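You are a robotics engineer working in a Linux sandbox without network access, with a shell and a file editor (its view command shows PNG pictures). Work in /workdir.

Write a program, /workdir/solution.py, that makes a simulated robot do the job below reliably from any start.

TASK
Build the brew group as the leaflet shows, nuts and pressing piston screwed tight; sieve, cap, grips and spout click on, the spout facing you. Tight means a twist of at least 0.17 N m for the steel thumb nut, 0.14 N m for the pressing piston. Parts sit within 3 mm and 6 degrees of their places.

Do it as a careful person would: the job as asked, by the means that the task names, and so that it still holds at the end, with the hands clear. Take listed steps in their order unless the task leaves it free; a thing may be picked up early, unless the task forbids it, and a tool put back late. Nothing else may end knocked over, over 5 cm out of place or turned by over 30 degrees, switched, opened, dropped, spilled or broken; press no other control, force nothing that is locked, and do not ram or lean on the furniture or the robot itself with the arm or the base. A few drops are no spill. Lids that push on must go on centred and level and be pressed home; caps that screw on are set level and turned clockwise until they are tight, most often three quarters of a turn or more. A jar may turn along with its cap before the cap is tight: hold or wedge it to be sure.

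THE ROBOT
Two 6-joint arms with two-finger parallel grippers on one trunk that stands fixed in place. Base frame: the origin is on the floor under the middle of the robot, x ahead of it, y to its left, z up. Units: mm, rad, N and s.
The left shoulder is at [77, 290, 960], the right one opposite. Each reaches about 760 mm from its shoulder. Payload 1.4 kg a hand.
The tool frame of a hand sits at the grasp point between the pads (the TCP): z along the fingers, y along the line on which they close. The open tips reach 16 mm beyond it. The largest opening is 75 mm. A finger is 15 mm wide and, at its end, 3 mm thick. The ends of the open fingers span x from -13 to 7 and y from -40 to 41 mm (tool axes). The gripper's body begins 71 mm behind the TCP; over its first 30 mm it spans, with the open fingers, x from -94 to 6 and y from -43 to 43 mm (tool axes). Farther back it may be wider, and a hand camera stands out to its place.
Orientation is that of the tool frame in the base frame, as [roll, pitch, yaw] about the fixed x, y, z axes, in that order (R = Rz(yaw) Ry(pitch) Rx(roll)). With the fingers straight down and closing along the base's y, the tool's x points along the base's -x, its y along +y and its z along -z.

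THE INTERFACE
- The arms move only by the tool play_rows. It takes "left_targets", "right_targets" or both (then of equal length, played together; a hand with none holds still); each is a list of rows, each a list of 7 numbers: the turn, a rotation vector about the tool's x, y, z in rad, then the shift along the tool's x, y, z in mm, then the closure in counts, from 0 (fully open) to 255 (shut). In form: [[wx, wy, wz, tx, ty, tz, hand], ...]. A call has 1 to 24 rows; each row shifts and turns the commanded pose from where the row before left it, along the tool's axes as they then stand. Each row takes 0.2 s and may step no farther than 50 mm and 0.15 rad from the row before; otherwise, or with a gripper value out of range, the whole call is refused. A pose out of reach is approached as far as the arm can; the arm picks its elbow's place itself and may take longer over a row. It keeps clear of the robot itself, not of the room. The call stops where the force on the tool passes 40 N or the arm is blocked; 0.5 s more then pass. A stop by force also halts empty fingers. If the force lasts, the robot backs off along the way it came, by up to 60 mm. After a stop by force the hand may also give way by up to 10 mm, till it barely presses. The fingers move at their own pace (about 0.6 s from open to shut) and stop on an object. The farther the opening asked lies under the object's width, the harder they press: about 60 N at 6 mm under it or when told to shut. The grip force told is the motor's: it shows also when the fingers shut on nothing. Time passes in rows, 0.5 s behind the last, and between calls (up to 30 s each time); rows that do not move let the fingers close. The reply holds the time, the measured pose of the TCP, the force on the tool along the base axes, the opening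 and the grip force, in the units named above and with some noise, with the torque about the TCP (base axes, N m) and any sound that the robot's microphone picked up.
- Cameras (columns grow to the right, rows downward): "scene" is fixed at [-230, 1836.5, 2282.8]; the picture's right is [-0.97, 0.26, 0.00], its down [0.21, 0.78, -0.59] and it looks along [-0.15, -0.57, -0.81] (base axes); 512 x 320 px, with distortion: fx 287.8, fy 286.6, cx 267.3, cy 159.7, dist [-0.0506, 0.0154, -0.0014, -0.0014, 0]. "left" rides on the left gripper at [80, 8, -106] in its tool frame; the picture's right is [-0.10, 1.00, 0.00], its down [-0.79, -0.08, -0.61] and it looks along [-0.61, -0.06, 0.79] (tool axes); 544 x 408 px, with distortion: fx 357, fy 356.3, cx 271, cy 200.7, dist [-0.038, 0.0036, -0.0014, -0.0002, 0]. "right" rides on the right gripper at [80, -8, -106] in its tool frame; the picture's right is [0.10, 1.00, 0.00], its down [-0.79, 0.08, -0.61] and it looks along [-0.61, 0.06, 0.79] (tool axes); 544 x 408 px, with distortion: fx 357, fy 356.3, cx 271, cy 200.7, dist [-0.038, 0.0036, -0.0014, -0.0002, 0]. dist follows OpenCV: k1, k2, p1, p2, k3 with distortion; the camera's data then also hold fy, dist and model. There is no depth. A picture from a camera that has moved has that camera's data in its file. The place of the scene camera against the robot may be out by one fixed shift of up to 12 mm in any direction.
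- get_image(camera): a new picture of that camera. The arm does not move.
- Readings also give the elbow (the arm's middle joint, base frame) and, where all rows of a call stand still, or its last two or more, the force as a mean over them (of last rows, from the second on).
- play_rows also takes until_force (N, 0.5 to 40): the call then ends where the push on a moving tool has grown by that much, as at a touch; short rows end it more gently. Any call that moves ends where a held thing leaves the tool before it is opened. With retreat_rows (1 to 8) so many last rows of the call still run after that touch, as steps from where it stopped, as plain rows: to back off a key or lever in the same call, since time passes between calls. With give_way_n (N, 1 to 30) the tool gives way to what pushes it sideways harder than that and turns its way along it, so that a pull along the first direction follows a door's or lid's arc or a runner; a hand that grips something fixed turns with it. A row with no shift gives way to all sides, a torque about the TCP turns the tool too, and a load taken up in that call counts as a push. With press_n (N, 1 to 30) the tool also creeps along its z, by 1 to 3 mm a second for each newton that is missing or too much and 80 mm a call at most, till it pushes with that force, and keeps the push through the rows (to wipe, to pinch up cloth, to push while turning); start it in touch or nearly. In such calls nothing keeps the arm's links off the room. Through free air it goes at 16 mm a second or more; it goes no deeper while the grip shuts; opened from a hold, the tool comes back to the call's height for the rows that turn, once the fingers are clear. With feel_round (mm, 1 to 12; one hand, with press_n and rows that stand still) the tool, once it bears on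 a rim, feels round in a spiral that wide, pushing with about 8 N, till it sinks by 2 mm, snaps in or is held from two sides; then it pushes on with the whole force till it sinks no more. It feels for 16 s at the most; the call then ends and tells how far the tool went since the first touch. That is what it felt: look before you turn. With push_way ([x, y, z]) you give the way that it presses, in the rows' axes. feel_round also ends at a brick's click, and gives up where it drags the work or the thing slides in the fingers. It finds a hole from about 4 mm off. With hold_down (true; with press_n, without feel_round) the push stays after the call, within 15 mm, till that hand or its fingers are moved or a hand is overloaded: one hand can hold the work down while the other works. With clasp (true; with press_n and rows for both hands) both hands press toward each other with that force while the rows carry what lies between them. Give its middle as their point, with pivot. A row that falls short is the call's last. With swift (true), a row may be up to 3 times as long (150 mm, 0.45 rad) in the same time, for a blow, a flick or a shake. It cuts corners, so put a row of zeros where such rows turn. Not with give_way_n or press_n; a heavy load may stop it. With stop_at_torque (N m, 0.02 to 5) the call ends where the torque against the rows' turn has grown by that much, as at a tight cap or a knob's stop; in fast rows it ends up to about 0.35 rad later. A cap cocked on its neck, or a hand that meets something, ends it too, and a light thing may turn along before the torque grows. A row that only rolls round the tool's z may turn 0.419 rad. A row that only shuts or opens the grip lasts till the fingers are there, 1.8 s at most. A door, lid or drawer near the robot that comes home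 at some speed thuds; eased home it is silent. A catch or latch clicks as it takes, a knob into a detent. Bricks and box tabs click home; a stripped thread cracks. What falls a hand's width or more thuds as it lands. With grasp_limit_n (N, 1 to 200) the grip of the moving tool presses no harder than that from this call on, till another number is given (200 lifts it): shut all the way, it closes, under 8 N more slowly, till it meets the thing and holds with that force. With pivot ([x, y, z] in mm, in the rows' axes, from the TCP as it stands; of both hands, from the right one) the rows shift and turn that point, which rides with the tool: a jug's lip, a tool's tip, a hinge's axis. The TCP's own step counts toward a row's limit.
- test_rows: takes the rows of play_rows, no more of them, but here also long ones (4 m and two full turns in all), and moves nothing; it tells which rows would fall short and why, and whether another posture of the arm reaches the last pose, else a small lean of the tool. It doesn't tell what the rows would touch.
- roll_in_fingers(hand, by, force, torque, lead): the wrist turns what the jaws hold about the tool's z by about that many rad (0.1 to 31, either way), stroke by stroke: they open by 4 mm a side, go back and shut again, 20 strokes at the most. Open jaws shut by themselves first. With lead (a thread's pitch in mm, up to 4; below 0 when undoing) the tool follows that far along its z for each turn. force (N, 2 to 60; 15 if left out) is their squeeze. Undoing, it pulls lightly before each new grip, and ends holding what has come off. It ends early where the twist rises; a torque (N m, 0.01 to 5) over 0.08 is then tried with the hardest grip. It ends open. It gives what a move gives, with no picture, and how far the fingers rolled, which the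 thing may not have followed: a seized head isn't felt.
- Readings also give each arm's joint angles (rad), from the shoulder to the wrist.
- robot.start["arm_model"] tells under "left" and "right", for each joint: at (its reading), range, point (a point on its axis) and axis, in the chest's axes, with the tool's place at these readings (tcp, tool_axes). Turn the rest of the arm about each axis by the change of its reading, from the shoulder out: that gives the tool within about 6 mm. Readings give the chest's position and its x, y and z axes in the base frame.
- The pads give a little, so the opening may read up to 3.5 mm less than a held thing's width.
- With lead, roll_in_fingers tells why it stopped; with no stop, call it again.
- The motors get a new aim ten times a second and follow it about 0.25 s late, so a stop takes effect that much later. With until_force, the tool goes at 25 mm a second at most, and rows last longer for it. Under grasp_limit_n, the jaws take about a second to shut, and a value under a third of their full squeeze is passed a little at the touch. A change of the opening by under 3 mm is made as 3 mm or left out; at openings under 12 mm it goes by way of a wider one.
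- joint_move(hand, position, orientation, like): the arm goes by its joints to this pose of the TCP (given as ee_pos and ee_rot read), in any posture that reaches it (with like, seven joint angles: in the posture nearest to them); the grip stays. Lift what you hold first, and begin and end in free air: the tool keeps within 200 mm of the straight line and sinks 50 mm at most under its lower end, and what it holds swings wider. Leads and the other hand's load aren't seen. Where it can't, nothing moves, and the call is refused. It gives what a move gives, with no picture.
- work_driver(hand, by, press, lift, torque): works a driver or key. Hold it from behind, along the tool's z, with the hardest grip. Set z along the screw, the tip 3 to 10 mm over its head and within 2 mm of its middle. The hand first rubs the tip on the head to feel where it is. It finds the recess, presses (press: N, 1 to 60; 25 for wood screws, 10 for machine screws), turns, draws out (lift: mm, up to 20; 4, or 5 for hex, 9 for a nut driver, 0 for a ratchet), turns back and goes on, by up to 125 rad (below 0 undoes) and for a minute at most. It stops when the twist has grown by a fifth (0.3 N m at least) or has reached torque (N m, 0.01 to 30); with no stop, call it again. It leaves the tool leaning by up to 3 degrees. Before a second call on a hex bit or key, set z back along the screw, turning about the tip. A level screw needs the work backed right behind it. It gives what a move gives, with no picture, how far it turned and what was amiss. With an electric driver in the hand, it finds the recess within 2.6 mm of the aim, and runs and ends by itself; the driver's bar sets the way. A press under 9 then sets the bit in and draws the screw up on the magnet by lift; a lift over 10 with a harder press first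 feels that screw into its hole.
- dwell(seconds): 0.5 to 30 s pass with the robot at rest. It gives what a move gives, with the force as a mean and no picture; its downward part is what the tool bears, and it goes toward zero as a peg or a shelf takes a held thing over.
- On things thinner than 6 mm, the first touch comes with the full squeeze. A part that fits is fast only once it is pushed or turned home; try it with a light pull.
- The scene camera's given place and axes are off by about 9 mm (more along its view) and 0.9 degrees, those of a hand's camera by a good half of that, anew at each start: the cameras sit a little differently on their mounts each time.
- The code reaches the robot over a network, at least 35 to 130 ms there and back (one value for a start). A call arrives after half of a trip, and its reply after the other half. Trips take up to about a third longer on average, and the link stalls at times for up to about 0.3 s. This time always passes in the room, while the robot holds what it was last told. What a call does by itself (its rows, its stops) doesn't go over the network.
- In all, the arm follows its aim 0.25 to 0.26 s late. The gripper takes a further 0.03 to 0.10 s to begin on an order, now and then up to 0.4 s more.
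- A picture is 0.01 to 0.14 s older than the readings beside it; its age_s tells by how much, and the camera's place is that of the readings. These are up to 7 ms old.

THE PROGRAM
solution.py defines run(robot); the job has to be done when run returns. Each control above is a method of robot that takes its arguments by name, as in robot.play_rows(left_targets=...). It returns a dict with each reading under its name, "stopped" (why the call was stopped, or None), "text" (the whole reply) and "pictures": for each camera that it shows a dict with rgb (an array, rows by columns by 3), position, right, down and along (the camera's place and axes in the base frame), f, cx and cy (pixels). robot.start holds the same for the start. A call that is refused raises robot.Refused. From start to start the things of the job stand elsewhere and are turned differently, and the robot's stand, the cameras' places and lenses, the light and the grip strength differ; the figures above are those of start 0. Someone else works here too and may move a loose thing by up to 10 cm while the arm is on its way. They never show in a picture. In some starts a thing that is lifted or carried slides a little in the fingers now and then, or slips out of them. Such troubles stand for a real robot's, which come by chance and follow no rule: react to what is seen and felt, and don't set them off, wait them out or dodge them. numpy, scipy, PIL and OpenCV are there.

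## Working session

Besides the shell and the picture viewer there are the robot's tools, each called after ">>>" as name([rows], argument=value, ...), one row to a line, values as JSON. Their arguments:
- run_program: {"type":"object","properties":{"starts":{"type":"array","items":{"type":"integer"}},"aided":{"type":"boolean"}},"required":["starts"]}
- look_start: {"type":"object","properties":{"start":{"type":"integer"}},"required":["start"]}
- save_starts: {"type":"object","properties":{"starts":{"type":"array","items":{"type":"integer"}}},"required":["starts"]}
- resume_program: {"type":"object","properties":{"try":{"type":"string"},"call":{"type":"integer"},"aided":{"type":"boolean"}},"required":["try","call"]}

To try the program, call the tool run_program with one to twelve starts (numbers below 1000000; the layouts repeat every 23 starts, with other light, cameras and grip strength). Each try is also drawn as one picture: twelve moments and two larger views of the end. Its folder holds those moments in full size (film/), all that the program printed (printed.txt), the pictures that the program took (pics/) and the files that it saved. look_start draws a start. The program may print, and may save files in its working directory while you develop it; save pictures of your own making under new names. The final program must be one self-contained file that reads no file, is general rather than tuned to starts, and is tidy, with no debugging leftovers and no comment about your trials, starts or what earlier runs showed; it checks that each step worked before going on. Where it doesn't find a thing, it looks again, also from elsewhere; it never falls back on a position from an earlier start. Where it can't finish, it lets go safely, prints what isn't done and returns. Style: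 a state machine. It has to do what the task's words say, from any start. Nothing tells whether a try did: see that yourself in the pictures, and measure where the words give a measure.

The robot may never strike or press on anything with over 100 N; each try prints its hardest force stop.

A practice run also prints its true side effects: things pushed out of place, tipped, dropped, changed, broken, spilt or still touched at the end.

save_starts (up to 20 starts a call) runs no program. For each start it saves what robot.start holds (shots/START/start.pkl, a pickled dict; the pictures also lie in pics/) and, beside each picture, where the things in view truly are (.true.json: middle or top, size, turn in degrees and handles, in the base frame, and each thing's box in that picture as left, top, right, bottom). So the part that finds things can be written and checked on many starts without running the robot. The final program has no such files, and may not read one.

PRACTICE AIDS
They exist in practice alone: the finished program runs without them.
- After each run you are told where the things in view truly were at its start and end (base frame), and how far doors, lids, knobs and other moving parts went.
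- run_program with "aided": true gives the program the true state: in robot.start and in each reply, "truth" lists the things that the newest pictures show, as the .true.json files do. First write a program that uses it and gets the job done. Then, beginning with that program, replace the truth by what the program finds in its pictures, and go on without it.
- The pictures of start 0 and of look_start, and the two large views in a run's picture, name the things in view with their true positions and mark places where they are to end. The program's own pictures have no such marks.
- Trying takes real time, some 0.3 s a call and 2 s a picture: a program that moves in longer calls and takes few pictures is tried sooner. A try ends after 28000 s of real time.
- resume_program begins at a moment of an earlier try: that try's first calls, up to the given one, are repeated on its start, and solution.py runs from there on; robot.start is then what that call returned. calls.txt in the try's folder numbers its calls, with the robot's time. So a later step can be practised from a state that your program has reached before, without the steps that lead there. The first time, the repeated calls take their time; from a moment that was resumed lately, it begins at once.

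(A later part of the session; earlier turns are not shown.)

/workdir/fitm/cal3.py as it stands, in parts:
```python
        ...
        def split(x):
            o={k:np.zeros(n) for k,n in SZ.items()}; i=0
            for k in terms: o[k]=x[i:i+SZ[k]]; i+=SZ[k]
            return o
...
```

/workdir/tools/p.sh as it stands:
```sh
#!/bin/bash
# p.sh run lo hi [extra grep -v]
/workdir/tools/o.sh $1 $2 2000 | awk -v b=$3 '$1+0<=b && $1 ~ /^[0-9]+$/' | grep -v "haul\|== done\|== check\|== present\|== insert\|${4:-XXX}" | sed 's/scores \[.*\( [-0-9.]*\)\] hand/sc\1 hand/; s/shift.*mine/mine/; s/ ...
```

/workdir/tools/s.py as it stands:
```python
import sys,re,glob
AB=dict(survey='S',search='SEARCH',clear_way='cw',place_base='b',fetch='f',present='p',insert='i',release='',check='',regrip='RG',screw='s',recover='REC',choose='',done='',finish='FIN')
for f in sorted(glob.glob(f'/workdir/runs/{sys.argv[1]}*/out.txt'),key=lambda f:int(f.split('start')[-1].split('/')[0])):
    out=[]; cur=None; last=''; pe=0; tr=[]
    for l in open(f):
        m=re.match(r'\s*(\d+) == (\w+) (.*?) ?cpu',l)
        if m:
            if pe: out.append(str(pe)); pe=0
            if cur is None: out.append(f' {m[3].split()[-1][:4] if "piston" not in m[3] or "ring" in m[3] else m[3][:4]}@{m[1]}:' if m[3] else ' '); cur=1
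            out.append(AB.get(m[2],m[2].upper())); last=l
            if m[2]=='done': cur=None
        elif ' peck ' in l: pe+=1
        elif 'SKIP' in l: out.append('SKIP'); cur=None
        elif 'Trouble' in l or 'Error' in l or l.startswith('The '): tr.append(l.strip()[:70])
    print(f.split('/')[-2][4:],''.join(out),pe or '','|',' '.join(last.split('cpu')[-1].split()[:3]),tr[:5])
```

>>> run_program(starts=[20,21,22,76,80,69,72,35,65])

```text
start 20: the program ran to its end; ended at 2122 s after 921 calls; force stops 0; side effects: none; picture: runs/031_start20/film.png
truly, at the start (base frame, mm): brew group base middle [542.0, 116.0, 810.0], turned -32.0 degrees; ejector piston middle [513.0, 497.0, 770.0], turned -39.0 degrees; locking pin middle [351.0, 342.0, 755.0], turned 89.0 degrees; piston ring middle [381.0, 407.0, 758.0], turned -87.0 degrees; brew cylinder middle [485.0, 328.0, 770.0], turned -117.0 degrees; long spring middle [471.0, 408.0, 777.0], turned -87.0 degrees; side frame middle [576.0, 409.0, 801.0], turned -87.0 degrees; long spring middle [467.0, 468.0, 777.0], turned -87.0 degrees; side frame middle [581.0, 319.0, 801.0], turned -87.0 degrees; head plate middle [618.0, -112.0, 760.0], turned -47.0 degrees; valve plunger middle [413.0, -159.0, 763.0], turned -48.0 degrees; coffee sieve middle [377.0, 477.0, 758.0], turned -87.0 degrees; steel thumb nut middle [497.0, -127.0, 755.0], turned -72.0 degrees; steel thumb nut middle [467.0, -46.0, 755.0], turned 74.0 degrees; pressing piston middle [485.0, -218.0, 778.0], turned -106.0 degrees; valve cap middle [352.0, 10.0, 750.0], turned -86.0 degrees
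truly, at the end (base frame, mm): brew group base middle [375.0, 94.0, 810.0], turned -87.0 degrees; locking pin middle [362.0, 87.0, 768.0], turned -86.0 degrees; brew cylinder middle [376.0, 93.0, 804.0], turned 93.0 degrees; long spring middle [377.0, 53.0, 831.0], turned -140.0 degrees; side frame middle [373.0, 150.0, 809.0], turned -87.0 degrees; long spring middle [374.0, 133.0, 831.0], turned 157.0 degrees; side frame middle [378.0, 37.0, 809.0], turned -87.0 degrees; head plate middle [375.0, 94.0, 869.0], turned 93.0 degrees; coffee sieve middle [376.0, 94.0, 800.0], turned 142.0 degrees; steel thumb nut middle [377.0, 54.0, 875.0], turned -34.0 degrees; steel thumb nut middle [374.0, 134.0, 875.0], turned 40.0 degrees; pressing piston middle [375.0, 94.0, 875.0], turned -21.0 degrees; valve cap middle [375.0, 94.0, 917.0], turned 90.0 degrees; coffee spout middle [363.0, 93.0, 929.0], turned -86.0 degrees; release grip middle [371.0, 161.0, 875.0], turned -87.0 degrees; release grip middle [379.0, 27.0, 875.0], turned -87.0 degrees

start 21: the program ran to its end; ended at 2158 s after 972 calls; force stops 0; side effects: none; picture: runs/031_start21/film.png
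truly, at the start (base frame, mm): brew group base middle [538.0, -44.0, 810.0], turned 52.0 degrees; ejector piston middle [340.0, 97.0, 770.0], turned 102.0 degrees; locking pin middle [383.0, 187.0, 755.0], turned -87.0 degrees; piston ring middle [370.0, 252.0, 758.0], turned -87.0 degrees; brew cylinder middle [465.0, 156.0, 770.0], turned -87.0 degrees; long spring middle [461.0, 251.0, 777.0], turned -87.0 degrees; side frame middle [566.0, 251.0, 801.0], turned -87.0 degrees; long spring middle [458.0, 311.0, 777.0], turned -87.0 degrees; side frame middle [570.0, 161.0, 801.0], turned -87.0 degrees; head plate middle [635.0, -357.0, 758.0], turned 70.0 degrees; valve plunger middle [638.0, -243.0, 763.0], turned 100.0 degrees; coffee sieve middle [367.0, 322.0, 758.0], turned -87.0 degrees; steel thumb nut middle [477.0, -193.0, 755.0], turned -126.0 degrees; steel thumb nut middle [524.0, -214.0, 755.0], turned -16.0 degrees; pressing piston middle [468.0, -409.0, 778.0], turned 8.0 degrees; valve cap middle [354.0, -255.0, 760.0], turned 33.0 degrees
truly, at the end (base frame, mm): brew group base middle [373.0, -30.0, 810.0], turned -91.0 degrees; locking pin middle [360.0, -35.0, 768.0], turned -91.0 degrees; brew cylinder middle [373.0, -30.0, 804.0], turned -91.0 degrees; side frame middle [375.0, 27.0, 809.0], turned -91.0 degrees; side frame middle [372.0, -86.0, 809.0], turned -91.0 degrees; head plate middle [373.0, -29.0, 869.0], turned 89.0 degrees; steel thumb nut middle [374.0, 10.0, 875.0], turned -78.0 degrees; steel thumb nut middle [373.0, -69.0, 875.0], turned 107.0 degrees; pressing piston middle [373.0, -29.0, 875.0], turned 115.0 degrees; valve cap middle [373.0, -29.0, 917.0], turned 19.0 degrees; coffee spout middle [361.0, -29.0,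 929.0], turned -91.0 degrees; release grip middle [372.0, -96.0, 875.0], turned 90.0 degrees; release grip middle [374.0, 38.0, 875.0], turned -89.0 degrees; brew group fittings board middle [492.0, -314.0, 748.0], turned -93.0 degrees; brew group parts board middle [477.0, 226.0, 755.0], turned -87.0 degrees; panel dial rack middle [621.0, 455.0, 749.0], turned -90.0 degrees

start 22: the program ran to its end; ended at 2178 s after 974 calls; force stops 0; side effects: none; picture: runs/031_start22/film.png
truly, at the start (base frame, mm): brew group base middle [450.0, 121.0, 810.0], turned 171.0 degrees; ejector piston middle [293.0, 261.0, 770.0], turned 44.0 degrees; locking pin middle [321.0, 321.0, 755.0], turned -105.0 degrees; brew cylinder middle [408.0, 321.0, 770.0], turned -89.0 degrees; long spring middle [407.0, 416.0, 777.0], turned -89.0 degrees; side frame middle [512.0, 413.0, 801.0], turned -89.0 degrees; long spring middle [406.0, 476.0, 777.0], turned -89.0 degrees; side frame middle [513.0, 323.0, 801.0], turned -89.0 degrees; head plate middle [595.0, -203.0, 761.0], turned 130.0 degrees; valve plunger middle [328.0, -66.0, 763.0], turned 62.0 degrees; coffee sieve middle [316.0, 490.0, 758.0], turned -89.0 degrees; steel thumb nut middle [516.0, -77.0, 755.0], turned 123.0 degrees; steel thumb nut middle [462.0, -62.0, 755.0], turned 44.0 degrees; pressing piston middle [472.0, -264.0, 778.0], turned -175.0 degrees; valve cap middle [368.0, -290.0, 760.0], turned 96.0 degrees; coffee spout middle [320.0, -243.0, 749.0], turned 85.0 degrees
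truly, at the end (base frame, mm): brew group base middle [372.0, 86.0, 810.0], turned -89.0 degrees; brew cylinder middle [372.0, 87.0, 804.0], turned 91.0 degrees; long spring middle [372.0, 47.0, 831.0], turned -158.0 degrees; side frame middle [371.0, 142.0, 809.0], turned -89.0 degrees; long spring middle [371.0, 126.0, 831.0], turned 156.0 degrees; side frame middle [372.0, 30.0, 809.0], turned -89.0 degrees; head plate middle [372.0, 86.0, 869.0], turned -89.0 degrees; coffee sieve middle [372.0, 86.0, 800.0], turned 136.0 degrees; steel thumb nut middle [372.0, 46.0, 875.0], turned 171.0 degrees; steel thumb nut middle [371.0, 126.0, 875.0], turned 21.0 degrees; pressing piston middle [372.0, 86.0, 875.0], turned -93.0 degrees; valve cap middle [372.0, 86.0, 917.0], turned -100.0 degrees; coffee spout middle [359.0, 87.0, 930.0], turned -92.0 degrees; release grip middle [373.0, 19.0, 875.0], turned -90.0 degrees; release grip middle [370.0, 153.0, 875.0], turned -90.0 degrees; brew group parts board middle [422.0, 392.0, 755.0], turned -89.0 degrees

start 76: the program ran to its end; ended at 2696 s after 1148 calls; force stops 0; side effects: none; picture: runs/031_start76/film.png
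truly, at the start (base frame, mm): brew group base middle [507.0, 104.0, 810.0], turned 5.0 degrees; ejector piston middle [338.0, 268.0, 762.0], turned -123.0 degrees; locking pin middle [670.0, 256.0, 747.0], turned -164.0 degrees; piston ring middle [386.0, 405.0, 758.0], turned -90.0 degrees; brew cylinder middle [476.0, 305.0, 770.0], turned -90.0 degrees; long spring middle [476.0, 400.0, 777.0], turned -90.0 degrees; side frame middle [581.0, 395.0, 801.0], turned -90.0 degrees; head plate middle [591.0, -140.0, 763.0], turned -90.0 degrees; valve plunger middle [358.0, -105.0, 763.0], turned 58.0 degrees; steel thumb nut middle [532.0, -53.0, 755.0], turned 42.0 degrees; steel thumb nut middle [524.0, -153.0, 755.0], turned 31.0 degrees; pressing piston middle [501.0, -210.0, 778.0], turned -90.0 degrees; valve cap middle [442.0, -196.0, 760.0], turned 136.0 degrees; release grip middle [550.0, -285.0, 755.0], turned 162.0 degrees; release grip middle [336.0, -44.0, 747.0], turned 160.0 degrees; brew group fittings board middle [491.0, -175.0, 748.0], turned -90.0 degrees
truly, at the end (base frame, mm): brew group base middle [376.0, 82.0, 810.0], turned -90.0 degrees; side frame middle [376.0, 137.0, 809.0], turned -90.0 degrees; head plate middle [375.0, 83.0, 874.0], turned -90.0 degrees; valve plunger middle [358.0, -105.0, 763.0], turned 58.0 degrees; steel thumb nut middle [376.0, 123.0, 877.0], turned 66.0 degrees; steel thumb nut middle [363.0, -284.0, 755.0], turned -22.0 degrees; pressing piston middle [501.0, -210.0, 778.0], turned -90.0 degrees; valve cap middle [442.0, -196.0, 760.0], turned 136.0 degrees; coffee spout middle [647.0, -165.0, 749.0], turned 165.0 degrees; release grip middle [550.0, -285.0, 755.0], turned 162.0 degrees; brew group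 fittings board middle [491.0, -175.0, 748.0], turned -90.0 degrees; brew group parts board middle [492.0, 374.0, 755.0], turned -90.0 degrees

start 80: the program ran to its end; ended at 2614 s after 1098 calls; force stops 0; side effects: none; picture: runs/031_start80/film.png
truly, at the start (base frame, mm): brew group base middle [543.0, 93.0, 810.0], turned 167.0 degrees; ejector piston middle [442.0, 243.0, 770.0], turned 165.0 degrees; locking pin middle [411.0, 322.0, 755.0], turned 120.0 degrees; piston ring middle [416.0, 395.0, 758.0], turned -86.0 degrees; brew cylinder middle [513.0, 302.0, 770.0], turned -86.0 degrees; long spring middle [506.0, 397.0, 777.0], turned -86.0 degrees; side frame middle [611.0, 400.0, 801.0], turned -86.0 degrees; long spring middle [501.0, 457.0, 777.0], turned -86.0 degrees; side frame middle [618.0, 310.0, 801.0], turned -86.0 degrees; head plate middle [698.0, -184.0, 755.0], turned 78.0 degrees; valve plunger middle [475.0, -45.0, 763.0], turned -44.0 degrees; coffee sieve middle [410.0, 465.0, 758.0], turned -86.0 degrees; steel thumb nut middle [503.0, -133.0, 755.0], turned -127.0 degrees; pressing piston middle [559.0, -281.0, 778.0], turned -44.0 degrees; valve cap middle [447.0, -276.0, 760.0], turned 88.0 degrees; coffee spout middle [475.0, -228.0, 757.0], turned 159.0 degrees
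truly, at the end (base frame, mm): brew group base middle [386.0, 87.0, 810.0], turned -86.0 degrees; locking pin middle [373.0, 80.0, 768.0], turned 92.0 degrees; brew cylinder middle [386.0, 87.0, 804.0], turned -86.0 degrees; side frame middle [383.0, 143.0, 809.0], turned -86.0 degrees; side frame middle [390.0, 31.0, 809.0], turned -87.0 degrees; head plate middle [386.0, 87.0, 869.0], turned 94.0 degrees; coffee sieve middle [386.0, 87.0, 800.0], turned 144.0 degrees; steel thumb nut middle [389.0, 47.0, 875.0], turned -100.0 degrees; steel thumb nut middle [384.0, 127.0, 875.0], turned -94.0 degrees; pressing piston middle [386.0, 87.0, 875.0], turned 49.0 degrees; valve cap middle [386.0, 87.0, 917.0], turned 129.0 degrees; coffee spout middle [374.0, 87.0, 929.0], turned -87.0 degrees; release grip middle [645.0, -19.0, 747.0], turned 89.0 degrees; brew group parts board middle [522.0, 373.0, 755.0], turned -86.0 degrees; brew group fittings board middle [539.0, -177.0, 748.0], turned -90.0 degrees

start 69: the program ran to its end; ended at 2497 s after 1068 calls; force stops 0; side effects: none; picture: runs/031_start69/film.png
truly, at the start (base frame, mm): brew group base middle [516.0, 55.0, 810.0], turned 93.0 degrees; ejector piston middle [293.0, 207.0, 770.0], turned 35.0 degrees; locking pin middle [341.0, 305.0, 755.0], turned -91.0 degrees; piston ring middle [332.0, 370.0, 758.0], turned -91.0 degrees; brew cylinder middle [430.0, 256.0, 770.0], turned 85.0 degrees; long spring middle [422.0, 364.0, 777.0], turned -91.0 degrees; side frame middle [527.0, 358.0, 801.0], turned -91.0 degrees; long spring middle [422.0, 424.0, 777.0], turned -91.0 degrees; side frame middle [526.0, 268.0, 801.0], turned -91.0 degrees; head plate middle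 [594.0, -229.0, 754.0], turned -75.0 degrees; valve plunger middle [348.0, -74.0, 746.0], turned -172.0 degrees; coffee sieve middle [333.0, 440.0, 758.0], turned -91.0 degrees; steel thumb nut middle [425.0, -163.0, 755.0], turned 60.0 degrees; steel thumb nut middle [497.0, -141.0, 755.0], turned -100.0 degrees; pressing piston middle [443.0, -299.0, 778.0], turned -153.0 degrees; valve cap middle [379.0, -335.0, 760.0], turned -162.0 degrees
truly, at the end (base frame, mm): brew group base middle [375.0, 40.0, 810.0], turned -89.0 degrees; locking pin middle [361.0, 34.0, 768.0], turned -89.0 degrees; brew cylinder middle [374.0, 40.0, 804.0], turned -89.0 degrees; long spring middle [375.0, 0.0, 831.0], turned -160.0 degrees; side frame middle [374.0, 96.0, 809.0], turned -89.0 degrees; long spring middle [373.0, 81.0, 831.0], turned -158.0 degrees; side frame middle [375.0, -16.0, 809.0], turned -90.0 degrees; head plate middle [374.0, 41.0, 869.0], turned -89.0 degrees; coffee sieve middle [374.0, 40.0, 801.0], turned 117.0 degrees; steel thumb nut middle [374.0, 80.0, 875.0], turned 108.0 degrees; steel thumb nut middle [375.0, 0.0, 875.0], turned -61.0 degrees; pressing piston middle [374.0, 41.0, 875.0], turned -57.0 degrees; valve cap middle [374.0, 41.0, 917.0], turned -97.0 degrees; coffee spout middle [362.0, 41.0, 929.0], turned -89.0 degrees; release grip middle [373.0, 108.0, 875.0], turned 91.0 degrees; release grip middle [376.0, -26.0, 875.0], turned -89.0 degrees

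start 72: the program ran to its end; ended at 1498 s after 642 calls; force stops 0; side effects: none; picture: runs/031_start72/film.png
truly, at the start (base frame, mm): brew group base middle [511.0, 91.0, 810.0], turned -168.0 degrees; ejector piston middle [334.0, 336.0, 762.0], turned 108.0 degrees; locking pin middle [513.0, 503.0, 755.0], turned 63.0 degrees; piston ring middle [386.0, 405.0, 758.0], turned -90.0 degrees; brew cylinder middle [495.0, 274.0, 770.0], turned -95.0 degrees; long spring middle [476.0, 400.0, 777.0], turned -90.0 degrees; long spring middle [476.0, 460.0, 777.0], turned -90.0 degrees; side frame middle [581.0, 305.0, 801.0], turned -90.0 degrees; head plate middle [609.0, -97.0, 761.0], turned -31.0 degrees; valve plunger middle [384.0, -181.0, 763.0], turned -20.0 degrees; coffee sieve middle [386.0, 475.0, 758.0], turned -90.0 degrees; steel thumb nut middle [471.0, -66.0, 755.0], turned -19.0 degrees; steel thumb nut middle [501.0, -125.0, 755.0], turned -89.0 degrees; valve cap middle [385.0, -233.0, 760.0], turned -75.0 degrees; coffee spout middle [372.0, -22.0, 746.0], turned -179.0 degrees; release grip middle [366.0, -153.0, 755.0], turned -90.0 degrees
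truly, at the end (base frame, mm): brew group base middle [372.0, 92.0, 810.0], turned -89.0 degrees; brew cylinder middle [371.0, 91.0, 804.0], turned -89.0 degrees; side frame middle [371.0, 148.0, 809.0], turned -89.0 degrees; side frame middle [373.0, 36.0, 809.0], turned -89.0 degrees; head plate middle [609.0, -97.0, 761.0], turned -31.0 degrees; valve plunger middle [384.0, -181.0, 763.0], turned -20.0 degrees; steel thumb nut middle [471.0, -66.0, 755.0], turned -19.0 degrees; steel thumb nut middle [501.0, -125.0, 755.0], turned -89.0 degrees; pressing piston middle [534.0, -266.0, 778.0], turned -128.0 degrees; valve cap middle [385.0, -233.0, 760.0], turned -75.0 degrees; coffee spout middle [426.0, -135.0, 754.0], turned -82.0 degrees; release grip middle [333.0, -84.0, 747.0], turned 110.0 degrees; release grip middle [366.0, -153.0, 755.0], turned -90.0 degrees; brew group parts board middle [491.0, 375.0, 755.0], turned -90.0 degrees; brew group fittings board middle [492.0, -166.0, 748.0], turned -89.0 degrees; panel dial rack middle [621.0, 605.0, 749.0], turned -90.0 degrees

start 35: the program ran to its end; ended at 2140 s after 960 calls; force stops 0; side effects: none; picture: runs/031_start35/film.png
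truly, at the start (base frame, mm): brew group base middle [486.0, -39.0, 810.0], turned -2.0 degrees; ejector piston middle [349.0, 44.0, 762.0], turned -129.0 degrees; locking pin middle [328.0, 263.0, 748.0], turned 71.0 degrees; piston ring middle [396.0, 271.0, 758.0], turned -91.0 degrees; brew cylinder middle [491.0, 150.0, 770.0], turned -152.0 degrees; long spring middle [486.0, 264.0, 777.0], turned -91.0 degrees; long spring middle [487.0, 324.0, 777.0], turned -91.0 degrees; side frame middle [590.0, 167.0, 801.0], turned -91.0 degrees; head plate middle [591.0, -290.0, 763.0], turned -90.0 degrees; valve plunger middle [736.0, -328.0, 755.0], turned 169.0 degrees; coffee sieve middle [398.0, 341.0, 758.0], turned -91.0 degrees; steel thumb nut middle [480.0, -200.0, 755.0], turned -121.0 degrees; steel thumb nut middle [521.0, -244.0, 755.0], turned 178.0 degrees; pressing piston middle [518.0, -364.0, 778.0], turned -9.0 degrees; valve cap middle [410.0, -439.0, 760.0], turned 41.0 degrees; coffee spout middle [448.0, -267.0, 757.0], turned 5.0 degrees
truly, at the end (base frame, mm): brew group base middle [370.0, -27.0, 810.0], turned -88.0 degrees; locking pin middle [357.0, -34.0, 768.0], turned -89.0 degrees; brew cylinder middle [370.0, -28.0, 804.0], turned 92.0 degrees; side frame middle [369.0, 29.0, 809.0], turned -88.0 degrees; side frame middle [372.0, -84.0, 809.0], turned -88.0 degrees; head plate middle [370.0, -27.0, 869.0], turned -88.0 degrees; coffee sieve middle [369.0, -28.0, 800.0], turned 148.0 degrees; steel thumb nut middle [369.0, 13.0, 875.0], turned -76.0 degrees; steel thumb nut middle [371.0, -67.0, 875.0], turned -136.0 degrees; pressing piston middle [370.0, -27.0, 875.0], turned 55.0 degrees; valve cap middle [370.0, -27.0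, 917.0], turned 135.0 degrees; coffee spout middle [358.0, -27.0, 929.0], turned -88.0 degrees; release grip middle [372.0, -94.0, 875.0], turned 91.0 degrees; release grip middle [367.0, 40.0, 875.0], turned 92.0 degrees; brew group fittings board middle [494.0, -325.0, 748.0], turned -90.0 degrees; trim ring middle [581.0, 420.0, 758.0], turned -90.0 degrees

start 65: the program ran to its end; ended at 2163 s after 956 calls; force stops 0; side effects: none; picture: runs/031_start65/film.png
truly, at the start (base frame, mm): brew group base middle [571.0, 4.0, 810.0], turned 2.0 degrees; ejector piston middle [397.0, 257.0, 770.0], turned -63.0 degrees; piston ring middle [421.0, 317.0, 758.0], turned -92.0 degrees; brew cylinder middle [511.0, 168.0, 770.0], turned -32.0 degrees; side frame middle [616.0, 301.0, 801.0], turned -92.0 degrees; long spring middle [513.0, 369.0, 777.0], turned -92.0 degrees; side frame middle [613.0, 211.0, 801.0], turned -92.0 degrees; head plate middle [686.0, -280.0, 760.0], turned 21.0 degrees; valve plunger middle [449.0, -375.0, 763.0], turned -48.0 degrees; coffee sieve middle [423.0, 387.0, 758.0], turned -92.0 degrees; pressing piston middle [543.0, -345.0, 778.0], turned -121.0 degrees; valve cap middle [376.0, -294.0, 752.0], turned 112.0 degrees; release grip middle [481.0, -143.0, 755.0], turned -21.0 degrees; brew group parts board middle [525.0, 284.0, 755.0], turned -92.0 degrees; trim ring middle [631.0, 470.0, 758.0], turned -90.0 degrees; trim ring middle [631.0, 540.0, 758.0], turned -90.0 degrees
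truly, at the end (base frame, mm): brew group base middle [384.0, -1.0, 810.0], turned -90.0 degrees; locking pin middle [371.0, -7.0, 768.0], turned -89.0 degrees; brew cylinder middle [384.0, -1.0, 804.0], turned -90.0 degrees; side frame middle [385.0, 55.0, 809.0], turned -90.0 degrees; side frame middle [384.0, -57.0, 809.0], turned -90.0 degrees; head plate middle [384.0, 0.0, 869.0], turned 90.0 degrees; steel thumb nut middle [385.0, 39.0, 875.0], turned -40.0 degrees; pressing piston middle [384.0, 0.0, 875.0], turned -25.0 degrees; valve cap middle [384.0, 0.0, 917.0], turned -119.0 degrees; coffee spout middle [372.0, -1.0, 929.0], turned -89.0 degrees; release grip middle [384.0, 67.0, 875.0], turned 90.0 degrees; release grip middle [384.0, -67.0, 875.0], turned -90.0 degrees; brew group parts board middle [527.0, 285.0, 755.0], turned -92.0 degrees; brew group fittings board middle [543.0, -273.0, 748.0], turned -89.0 degrees
```

```bash
cd /workdir; python3 tools/s.py 031; cat tools/o.sh
```

```text
start20  ejec@0:Scwcwbbbfpi1 pin@140:ffpi1 ring@182:cwbbbbfpi1 siev@250:fpi1 cyli@272:fpi1 spri@302:fpi1 spri@322:fpi1 fram@344:fpi1 fram@368:fpi1 plat@396:fpi1 nut@428:fpi1ss nut@525:fpi3ss pres@634:fpi1s plun@694:fpi1 cap@716:ffpi1 spou@759:fpi5FACE grip@809:fpi5 grip@859:fpi5 FACEFIN  | 262 wall 4369 ['The brew group is built.']
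start21  ejec@0:Scwcwbbbbbbfpi1 pin@163:fpi1 ring@195:cwbbbbbfpi1 siev@264:fpi1 cyli@286:fpi1 spri@318:fpi1 spri@342:fpi1 fram@368:fpi1 fram@392:fpi1 plat@420:fpi2 nut@455:fpi1sss nut@563:fpi1ss pres@665:fpi1ss plun@754:ffpi1 cap@802:fpi1 spou@828:fpi1FACE grip@859:ffpi1 grip@916:fpi1RGi FACEFIN  | 237 wall 4361 ['The brew group is built.']
start22  ejec@0:Scwcwcwbbbbfpi2 pin@165:ffpi1 ring@212:cwbbbbbfpi1TAMP siev@302:fpi1 cyli@329:fpi1 spri@362:fpi1 spri@383:fpi1 fram@405:fpi1 fram@432:fpi2 plat@464:fpi3 nut@501:fpi1sss nut@611:fpi1ss pres@708:fpi1s plun@763:fpi1 cap@788:fpi1 spou@814:fffpi1RGiFACE grip@894:fpi1 grip@926:fpi2 FACEFIN  | 207 wall 4478 ['The brew group is built.']
start35  ejec@0:Scwcwcwbbbbfpi2 pin@177:fpi3 ring@213:cwbbbbbfpi1 siev@289:fpi1 cyli@314:fpi1 spri@343:fpi1 spri@371:fpi1 fram@396:fpi1 fram@420:fpi1 plat@449:fRECfpi2 nut@503:fpi2ss nut@607:fpi1ss pres@710:fpi1s plun@765:ffpi1 cap@806:fpi1 spou@832:fpi1FACE grip@869:ffpi1 grip@919:fpi1 FACEFIN  | 238 wall 4528 ['Trouble: the head plate slipped from the fingers.', 'The brew group is built.']
start65  ejec@0:Scwcwcwbbbbbfpi1 pin@179:fpi1 ring@210:cwbbbbbfpi1 siev@282:fpi1 cyli@309:ffpi1 spri@352:fpi1 spri@374:fpi1 fram@398:fpi2 fram@435:fpi1 plat@462:fpi2 nut@499:fpi1ss nut@594:fpi2ss pres@697:fpi1s plun@760:fpi1 cap@788:ffpi1 spou@827:fpi1FACE grip@864:fpi4 grip@908:ffpi1 FACEFIN  | 194 wall 4219 ['The brew group is built.']
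start69  ejec@0:Scwcwcwbbbbbbbfpi1 pin@197:ffpi1 ring@241:cwbbbbbfpi1TAMPTAMP siev@337:fpi1 cyli@362:fpi1 spri@390:fpi1 spri@413:fpi1 fram@437:fpi5pi1 fram@503:fpi1 plat@530:fpi1 nut@563:fpi1ss nut@660:fpi1ss pres@756:fpi1s plun@815:fpi1pi1pi1RECfpi2 cap@925:fpi1 spou@951:fpi1FACE grip@985:ffpi1 grip@1028:fpi1 FACEFIN  | 254 wall 5129 ['The brew group is built.']
start72  ejec@0:Scwcwcwbbbbbfpi1 pin@188:ffpi1 ring@234:cwbbbbbfpRECfpi5pi2 siev@361:fpi1 cyli@387:fpi1 spri@414:fpi1 spri@436:fpi1 fram@459:fpi1 fram@483:fpi1RECfSEARCHSEARCHSEARCHSEARCH  | 295 wall 2542 ['Trouble: the piston ring slipped from the fingers.', 'Trouble: the side frame slipped from the fingers.']
start76  ejec@0:Scwcwbbbbbfpi1 pin@155:ffpi1 ring@208:cwbbbbfpiRECfpi1 siev@310:fpi1 cyli@336:fpi1RGiRGiRGiRGiRGiRGiRGi spri@495:fpi1 spri@520:fpi1 fram@548:fpi1 fram@574:fpi3 plat@614:fpi1RGiRGiRGiRGiRGiRECfpi1RGiRGi nut@818:fpi1sss nut@950:ffffffffffffff  | 310 wall 5091 ['Trouble: the piston ring slipped from the fingers.']
start80  ejec@0:ScwcwcwRECcwcwcwcwcwbbbbbfpi2 pin@285:ffpRECffpi2 ring@382:cwbbbbfpi1 siev@445:fpi1 cyli@469:fpi1 spri@502:fpi2 spri@540:fpi1 fram@566:fpi1 fram@589:fpi1 plat@612:fpi1 nut@647:fpi2sss nut@778:fpi1ss pres@878:fpi1s plun@934:fpi1 cap@963:fpi1 spou@989:fpi5FACE grip@1042:fRECSKIP grip@1048:fffRECSKIP FACEFIN  | 342 wall 5064 ['Trouble: the plunger slipped from the fingers.', 'Trouble: the locking pin slipped from the fingers.', 'Trouble: the grip cannot be picked up.', 'Trouble: the grip cannot be picked up.', 'The brew group is built.']
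#!/bin/bash
# usage: o.sh run [from-call] [n lines]
awk -v a=${2:-43} '($1+0>=a || $1 !~ /^[0-9]+$/)' /workdir/runs/$1/out.txt | grep -v "settle\|^  File\|^    [a-z~^(]\|^   *[~^]\|Traceback\|== choose\|== fit\|  drag\|== release\|== place_base" | sed 's/, / /g; s/   */ /g' | cut -c1-320 | head -${3:-200}
```

```bash
cd /workdir && tools/p.sh 031_start72 483 570 "found \(thumb\|pressing\|plunger\|cap\|spout\|grip\|head\)" | head -60
```

```text
 483 misfit side frame 0.72 [0.19 0.35 0.13 0.02 -0.19 -0.32] 
 483 == fetch side frame 
 483 plan seat 1.7 left pick30 put30 w6+20 [0. 0. 0.]
 487 take side frame left 0.67 [1.1 -0.5 -0.5]
 493 shut 5.0 5.8 1.7 [1.4 -1.7 1.7 0.2 0.4 0.2]
 499 sc 0.73 hand [0.2 -3.0 0.6 -0.6 -0.1 0.1] shift [[0.38 -0.19 0.05] [-0.28 0.01 -0.49]] 
 500 over 0.49 [-0.0 0.0] [2.1 2.6 5.8 0.1 -0.3 0.1]
 501 peck [0.38 0.84 -0.29 -0.61 0.24 0.01]
 502 stir [1.1 4.0 -0.2 -0.2 0.1 0.0] 1.5
 505 over 0.66 [0.02 0.37] [2.4 4.7 8.1 0.5 -0.5 -0.0]
 506 ! left 1156.2 'stopped in row 7 (left hand): the held thing left the tool; the commanded pose is now the measured one']
 507 == recover side frame 
 514 found base 0.69 [373.0 91.0 810.0] yaw -89 lean 0 no truth
 514 == fetch side frame 
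 518 found side frame 0.22 [421.0 134.0 793.0] yaw 60 lean 0 no truth
 520 found side frame 0.21 [419.0 -11.0 794.0] yaw -42 lean 6 no truth
 522 found side frame 0.22 [436.0 -15.0 786.0] yaw -165 lean 85 no truth
 525 found side frame 0.26 [411.0 52.0 783.0] yaw -16 lean 81 no truth
 527 found side frame 0.25 [396.0 -7.0 779.0] yaw -43 lean 90 no truth
 527 == search side frame 
 565 found side frame 0.36 [374.0 155.0 805.0] yaw -96 lean 6 no truth
 565 found side frame 0.41 [373.0 153.0 805.0] yaw 87 lean 3 no truth
 565 == search side frame 
```

```bash
cd /workdir && tools/p.sh 031_start76 245 400 | head -90
```

```text
 245 found base 0.64 [377.0 83.0 810.0] yaw -91 lean 0 no truth
 245 == fetch piston ring 
 245 plan seat 2.3 left pick0 put0 w6+20 [0. 0. 0.]
 248 take piston ring left 0.69 [0.26 0.16 0.4]
 252 shut 4.1 5.8 0.52 [0.38 0.05 0.84 -0.15 0.14 -0.03]
 260 anew piston ring 0.53 [-0.7 0.1 1.0 -0.7 -0.4 -0.8]
 260 sc 0.52 hand [0.2 -2.2 0.1 0.4 -1.1 0.4] shift [[-0.0 0.0 -0.0] [-0.6 -0.0 -1.0]] 
 261 ! left 634.9 'stopped in row 10 (left hand): the held thing left the tool; the commanded pose is now the measured one']
 262 == recover piston ring 
 270 found base 0.67 [376.0 82.0 810.0] yaw -90 lean 0 no truth
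 270 == fetch piston ring 
 275 found piston ring 0.15 [452.0 74.0 757.0] yaw 96 lean 75 no truth
 278 found piston ring 0.72 [476.0 74.0 743.0] yaw -7 lean 0 no truth
 281 found piston ring 0.63 [476.0 75.0 743.0] yaw -8 lean 0 no truth
 281 plan seat 1.1 left pick0 put0 w6+20 [0. 0. 0.]
 283 take piston ring left 0.73 [-0.2 -1.2 -0.1]
 290 shut 4.6 5.8 1.8 [0.1 -2.0 -2.7 0.1 -0.1 0.2]
 296 anew piston ring 0.42 [-0.7 -0.1 0.2 -0.5 2.3 -0.3]
 296 sc 0.41 hand [0.0 -1.6 1.1 1.9 -2.4 -0.0] shift [[-0.0 0.04 0.08] [-0.42 -0.29 -0.47]] 
 299 sc 0.43 hand [-0.02 0.02 -0.02 0.29 -0.01 -0.02] shift [[0.07 0.13 0.15] [-0.28 -0.11 -0.65]] 
 300 over 0.27 [0.0 0.0] [-1.5 -0.9 4.7 0.5 0.3 -0.2]
 301 peck [-1.2 -0.3 1.3 0.7 0.0 -0.2]
 302 stir [-2.9 -1.5 -1.7 0.7 0.3 -0.1] 1.5
 310 anew piston ring 0.31 [0.6 0.5 -1.6 4.4 -7.7 1.1]
 310 misfit piston ring 0.31 [-0.1 0.6 -5.4 0.4 0.4 -0.0] 
 310 == fetch sieve 
 310 plan seat 1.0 left pick10 put10 w38+20 [0. 0. 0.]
 314 take sieve left 0.63 [-0.4 -0.3 1.5]
 320 shut 37.0 37.8 1.2 [0.3 -0.9 -1.6 -0.3 0.0 0.1]
 327 sc 0.5 hand [0.0 -2.3 -0.8 -1.2 0.1 -0.0] shift [[0.34 -0.15 0.44] [-0.78 0.11 -0.15]] 
 329 over 0.6 [0.0 0.0] [2.2 -2.3 7.7 -1.0 -0.5 0.2]
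 330 peck [-0.5 -0.5 -2.5 -0.2 0.6 0.2]
 331 push 11.0 1.5 [0.96 -0.17 0.4 -0.44 0.65 0.46]
 332 ! left 808.0 None ['heard: snap']
 332 push 22 0 [1.3 0.1 -1.1 -0.4 0.9 0.6]
 336 misfit sieve 0.59 [0.1 0.2 0.1 -0.0 -1.3 0.4] 
 336 == fetch cylinder 
 340 found cylinder 0.67 [479.0 306.0 770.0] yaw 90 lean 0 no truth
 340 plan seat 0.3 left pick10 put10 w52+20 [0. 0. 0.]
 344 take cylinder left 0.66 [0.22 -0.08 -0.67]
 350 shut 50.8 52 1.2 [-0.68 0.9 0.49 0.12 0.07 0.13]
 356 sc 0.49 hand [-1.2 -0.3 1.0 -0.4 -0.0 0.1] shift [[-0.2 0.3 -0.2] [0.4 0.1 1.1]] 
 357 over 0.17 [-0.0 -0.0] [0.9 1.0 6.4 -0.2 -0.8 -0.1]
 358 peck [-0.2 -0.7 -4.9 -1.6 0.2 -0.1]
 359 slid [-0.7 -0.4 1.2 0.3 0.2 -0.2]
 363 misfit cylinder 0.57 [1.1 -0.1 6.5 -0.6 -5.8 -0.2] 
 367 anew cylinder 0.64 [0.2 -0.4 4.9 1.9 -5.4 0.4]
 367 misfit cylinder 0.64 [0.9 -0.2 6.7 -0.7 -5.7 0.2] 
 367 == regrip cylinder 
 371 shut 50.8 52 1.3 [-0.79 0.27 1.0 0.11 -0.24 0.4]
 372 slid [-1.4 0.1 1.8 0.1 0.2 0.1]
 373 push 4 1 [-3.6 -0.1 2.9 0.0 0.8 0.1]
 374 push 9 2.5 [-2.7 -1.3 1.4 -0.2 1.2 0.0]
 380 anew cylinder 0.65 [0.9 -1.5 2.9 0.1 -4.2 -1.4]
 380 misfit cylinder 0.65 [1.1 -0.7 7.7 -1.5 -5.4 -0.0] 
 386 misfit cylinder 0.61 [0.9 -0.2 7.4 -1.3 -5.3 -0.3] 
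 386 == regrip cylinder 
 390 shut 50.8 52 0.37 [0.03 -0.4 0.78 -0.1 -0.11 0.12]
 391 slid [-1.0 -0.8 2.1 -0.1 -0.1 0.0]
 392 push 4 1 [-2.9 0.1 2.9 -0.1 0.4 0.2]
 393 push 9 2.5 [-0.29 -0.89 -0.42 -0.3 0.54 -0.17]
 399 misfit cylinder 0.64 [0.9 -0.2 3.8 0.1 -4.8 0.2] 
```

```bash
cd /workdir && cat tools/v.py; python3 tools/v.py 031_start76:296 310 336 367; ls runs/031_start72/pics | sed -n '95,125p' | tr '\n' ' '; ls runs/031_start72/film
```

```text
import sys,cv2,numpy as np
"""v.py run:call ... -> pics/a.png (overlays, two per row)"""
ims=[]
for a in sys.argv[1:]:
    if ':' in a: run,a=a.split(':')
    im=cv2.imread('/workdir/runs/%s/v%04d.jpg'%(run,int(a))); ims+=[im[:,k:k+420] for k in range(0,im.shape[1],420)]
c=4 if len(ims)>3 else len(ims)
while len(ims)%c: ims.append(ims[0]*0)
cv2.imwrite('/workdir/pics/a.png',cv2.resize(np.vstack([np.hstack(ims[i:i+c]) for i in range(0,len(ims),c)]),None,fx=0.85,fy=0.85,interpolation=cv2.INTER_AREA))
208_right.json 208_right.png 221_left.json 221_left.png 222_right.json 222_right.png 227_left.json 227_left.png 229_left.json 229_left.png 234_left.json 234_left.png 249_left.json 249_left.png 251_left.json 251_left.png 254_left.json 254_left.png 262_left.json 262_left.png 264_right.json 264_right.png 271_left.json 271_left.png 272_right.json 272_right.png 276_left.json 276_left.png 285_left.json 285_left.png 302_right.json 00_0s.png
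01_36s.png
02_108s.png
03_177s.png
04_253s.png
05_349s.png
06_484s.png
07_671s.png
08_923s.png
09_1082s.png
10_1269s.png
11_1498s.png
```

View /workdir/pics/a.png

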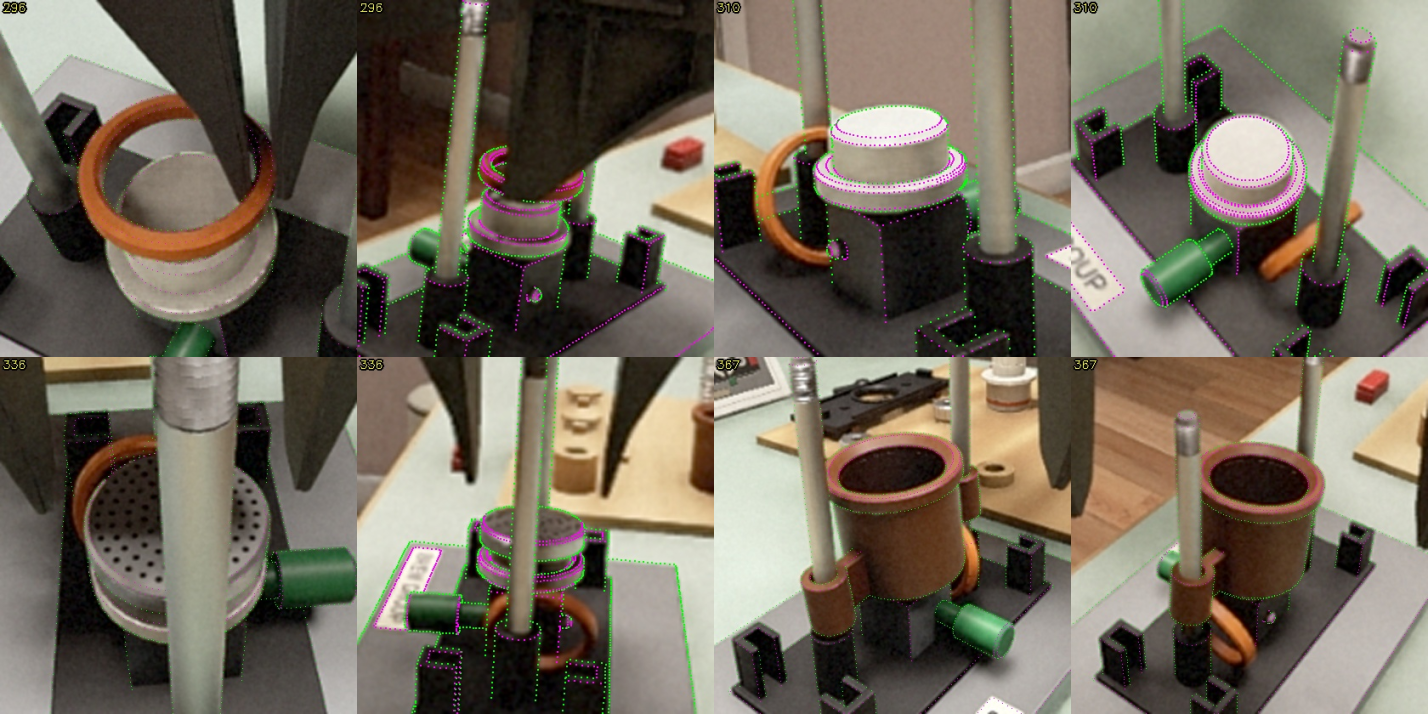

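```bash
cd /workdir && cat > tools/raw.py <<'EOF'
import sys,cv2,glob,numpy as np
ims=[]
for a in sys.argv[1:]:
    if ':' in a: run,a=a.split(':')
    f=min(glob.glob(f'/workdir/runs/{run}/pics/*_[lr]*.png'),key=lambda f:abs(int(f.split('/')[-1].split('_')[0])-int(a)))
    im=(255*(cv2.imread(f)[::-1,::-1]/255.)**.75).astype(np.uint8).copy(); cv2.putText(im,f.split('/')[-1],(3,13),0,.45,(0,0,255),1); ims.append(im)
c=min(3,len(ims)) if len(ims)!=4 else 2
while len(ims)%c: ims.append(ims[0]*0)
cv2.imwrite('/workdir/pics/a.png',np.vstack([np.hstack(ims[i:i+c]) for i in range(0,len(ims),c)]))
EOF
python3 tools/raw.py 031_start72:499 514 516 518; tools/p.sh 031_start80 1040 1100 | head -40; tools/p.sh 031_start80 60 215 "found base" | grep -i "grip\|plan\|plunger\|shut" | head -50
```

```text
1042 misfit spout 0.73 [0.01 -0.24 -0.32 -0.03 -0.5 0.21] 
1042 == fetch grip 
1048 found grip 0.55 [649.0 -23.0 744.0] yaw -42 lean 88 no truth
1048 plan NONE
1048 == recover grip 
1048 SKIP
1048 == fetch grip 
1053 found grip 0.45 [646.0 -21.0 746.0] yaw 148 lean 89 no truth
1053 plan bench 6.8 right pick40 put20 w30+7 [ 428. -272. 752.]
1056 take grip right 0.64 [-0.5 -4.2 0.6]
1063 shut 0.0 30 1.4 [10.0 -3.6 9.6 -0.0 0.1 0.0]
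1065 == fetch grip 
1070 found grip 0.52 [645.0 -20.0 746.0] yaw 136 lean 89 no truth
1070 plan bench 7.9 right pick40 put20 w30+7 [ 428. -272. 752.]
1073 take grip right 0.65 [-2.1 -2.3 0.8]
1077 shut 13.8 30 1.1 [5.6 -2.0 8.9 -0.1 -0.3 -0.0]
1079 == fetch grip 
1084 found grip 0.37 [650.0 -22.0 747.0] yaw -93 lean 77 no truth
1087 found grip 0.38 [645.0 -24.0 748.0] yaw -150 lean 91 no truth
1089 found grip 0.34 [646.0 -22.0 748.0] yaw 101 lean 85 no truth
1092 found grip 0.47 [648.0 -19.0 746.0] yaw -109 lean 92 no truth
1092 plan NONE
1092 == recover grip 
1092 SKIP
1092 == face 
1096 misfit spout 0.64 [0.21 0.03 -0.66 -0.72 0.04 -0.49] 
1096 == finish 
 69 found grip 0.77 [409.0 -38.0 753.0] yaw 27 lean 28 no truth
 69 found grip 0.52 [641.0 -26.0 747.0] yaw -171 lean 90 no truth
 69 found plunger 0.73 [476.0 -45.0 762.0] yaw 1 lean 1 no truth
 81 shut 28.2 29.5 0.96 [-0.2 0.3 1.7 -0.1 0.1 0.2]
 91 found grip 0.6 [410.0 -37.0 753.0] yaw 27 lean 28 no truth
 93 take grip left 0.65 [-1.0 -1.4 0.0]
 96 shut 13.2 14 1.1 [-0.3 0.5 1.0 -0.0 -0.0 -0.0]
 109 found grip 0.54 [645.0 -23.0 744.0] yaw -86 lean 95 no truth
 113 found plunger 0.48 [477.0 -46.0 763.0] yaw 0 lean 0 no truth
 117 take plunger left 0.81 [0.4 2.0 -0.2]
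 123 shut 10.5 11.8 1.5 [1.7 1.4 2.1 -0.1 0.1 -0.2]
 136 found grip 0.54 [644.0 -27.0 746.0] yaw -164 lean 90 no truth
 138 take grip right 0.25 [-3.5 -2.8 1.1]
 142 found grip 0.53 [642.0 -26.0 746.0] yaw -164 lean 90 no truth
 144 take grip right 0.56 [-2.0 -0.3 1.5]
 150 shut 32.2 30 1.2 [4.6 2.7 4.1 -0.3 0.5 0.0]
 153 shut 32.0 30 0.61 [3.5 0.6 4.7 0.3 0.3 -0.2]
 156 shut 32.0 30 0.21 [4.4 1.2 4.9 0.3 0.5 -0.2]
 162 found grip 0.53 [643.0 -25.0 746.0] yaw -159 lean 90 no truth
 164 take grip right 0.51 [-2.9 -0.0 1.6]
 170 shut 14.0 30 1.7 [4.7 -0.3 4.0 -0.1 0.2 0.1]
 176 found grip 0.52 [645.0 -23.0 747.0] yaw -149 lean 90 no truth
 180 found plunger 0.52 [479.0 -46.0 763.0] yaw 0 lean 0 no truth
 183 found plunger 0.59 [479.0 -46.0 763.0] yaw 0 lean 0 no truth
 187 take plunger left 0.76 [0.8 1.2 -0.7]
 193 shut 10.5 11.8 0.72 [1.4 0.1 0.7 0.7 0.3 -0.2]
 205 found grip 0.55 [650.0 -20.0 744.0] yaw -41 lean 88 no truth
```

View /workdir/pics/a.png

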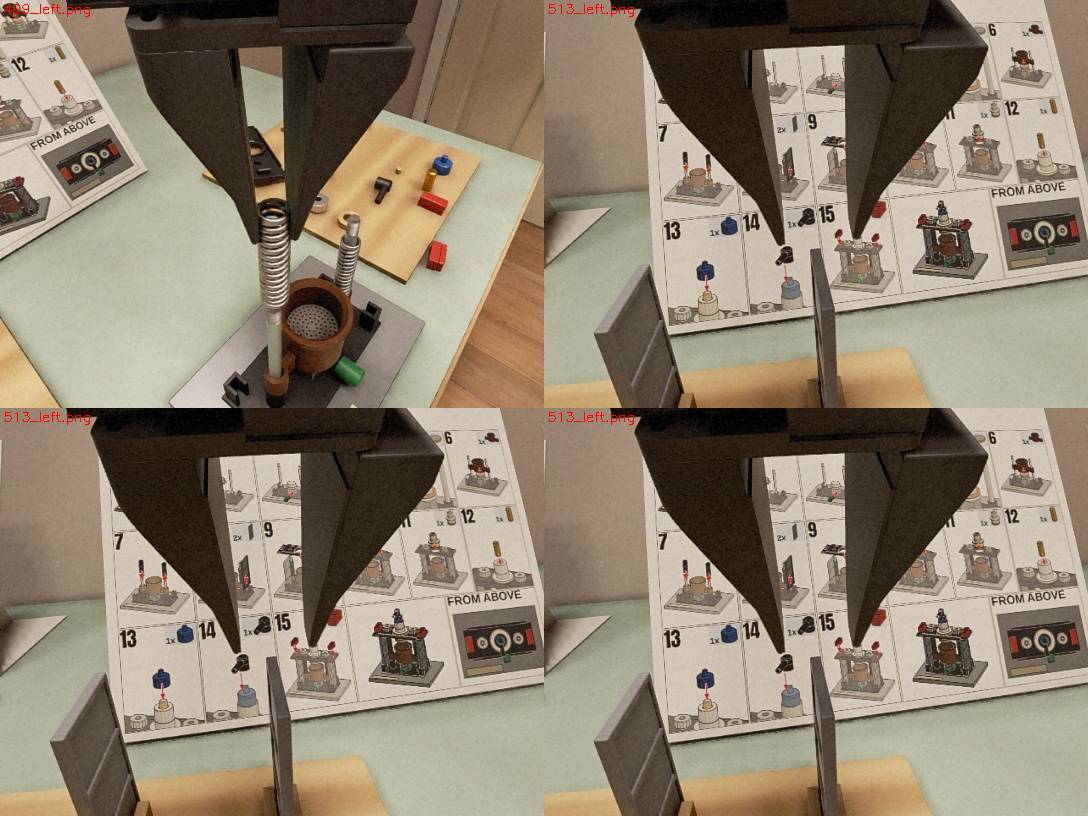

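```bash
cd /workdir && python3 tools/v.py 031_start80:109 136 144 164 1048 1053 1056 1073
```

```text
(no output)
```

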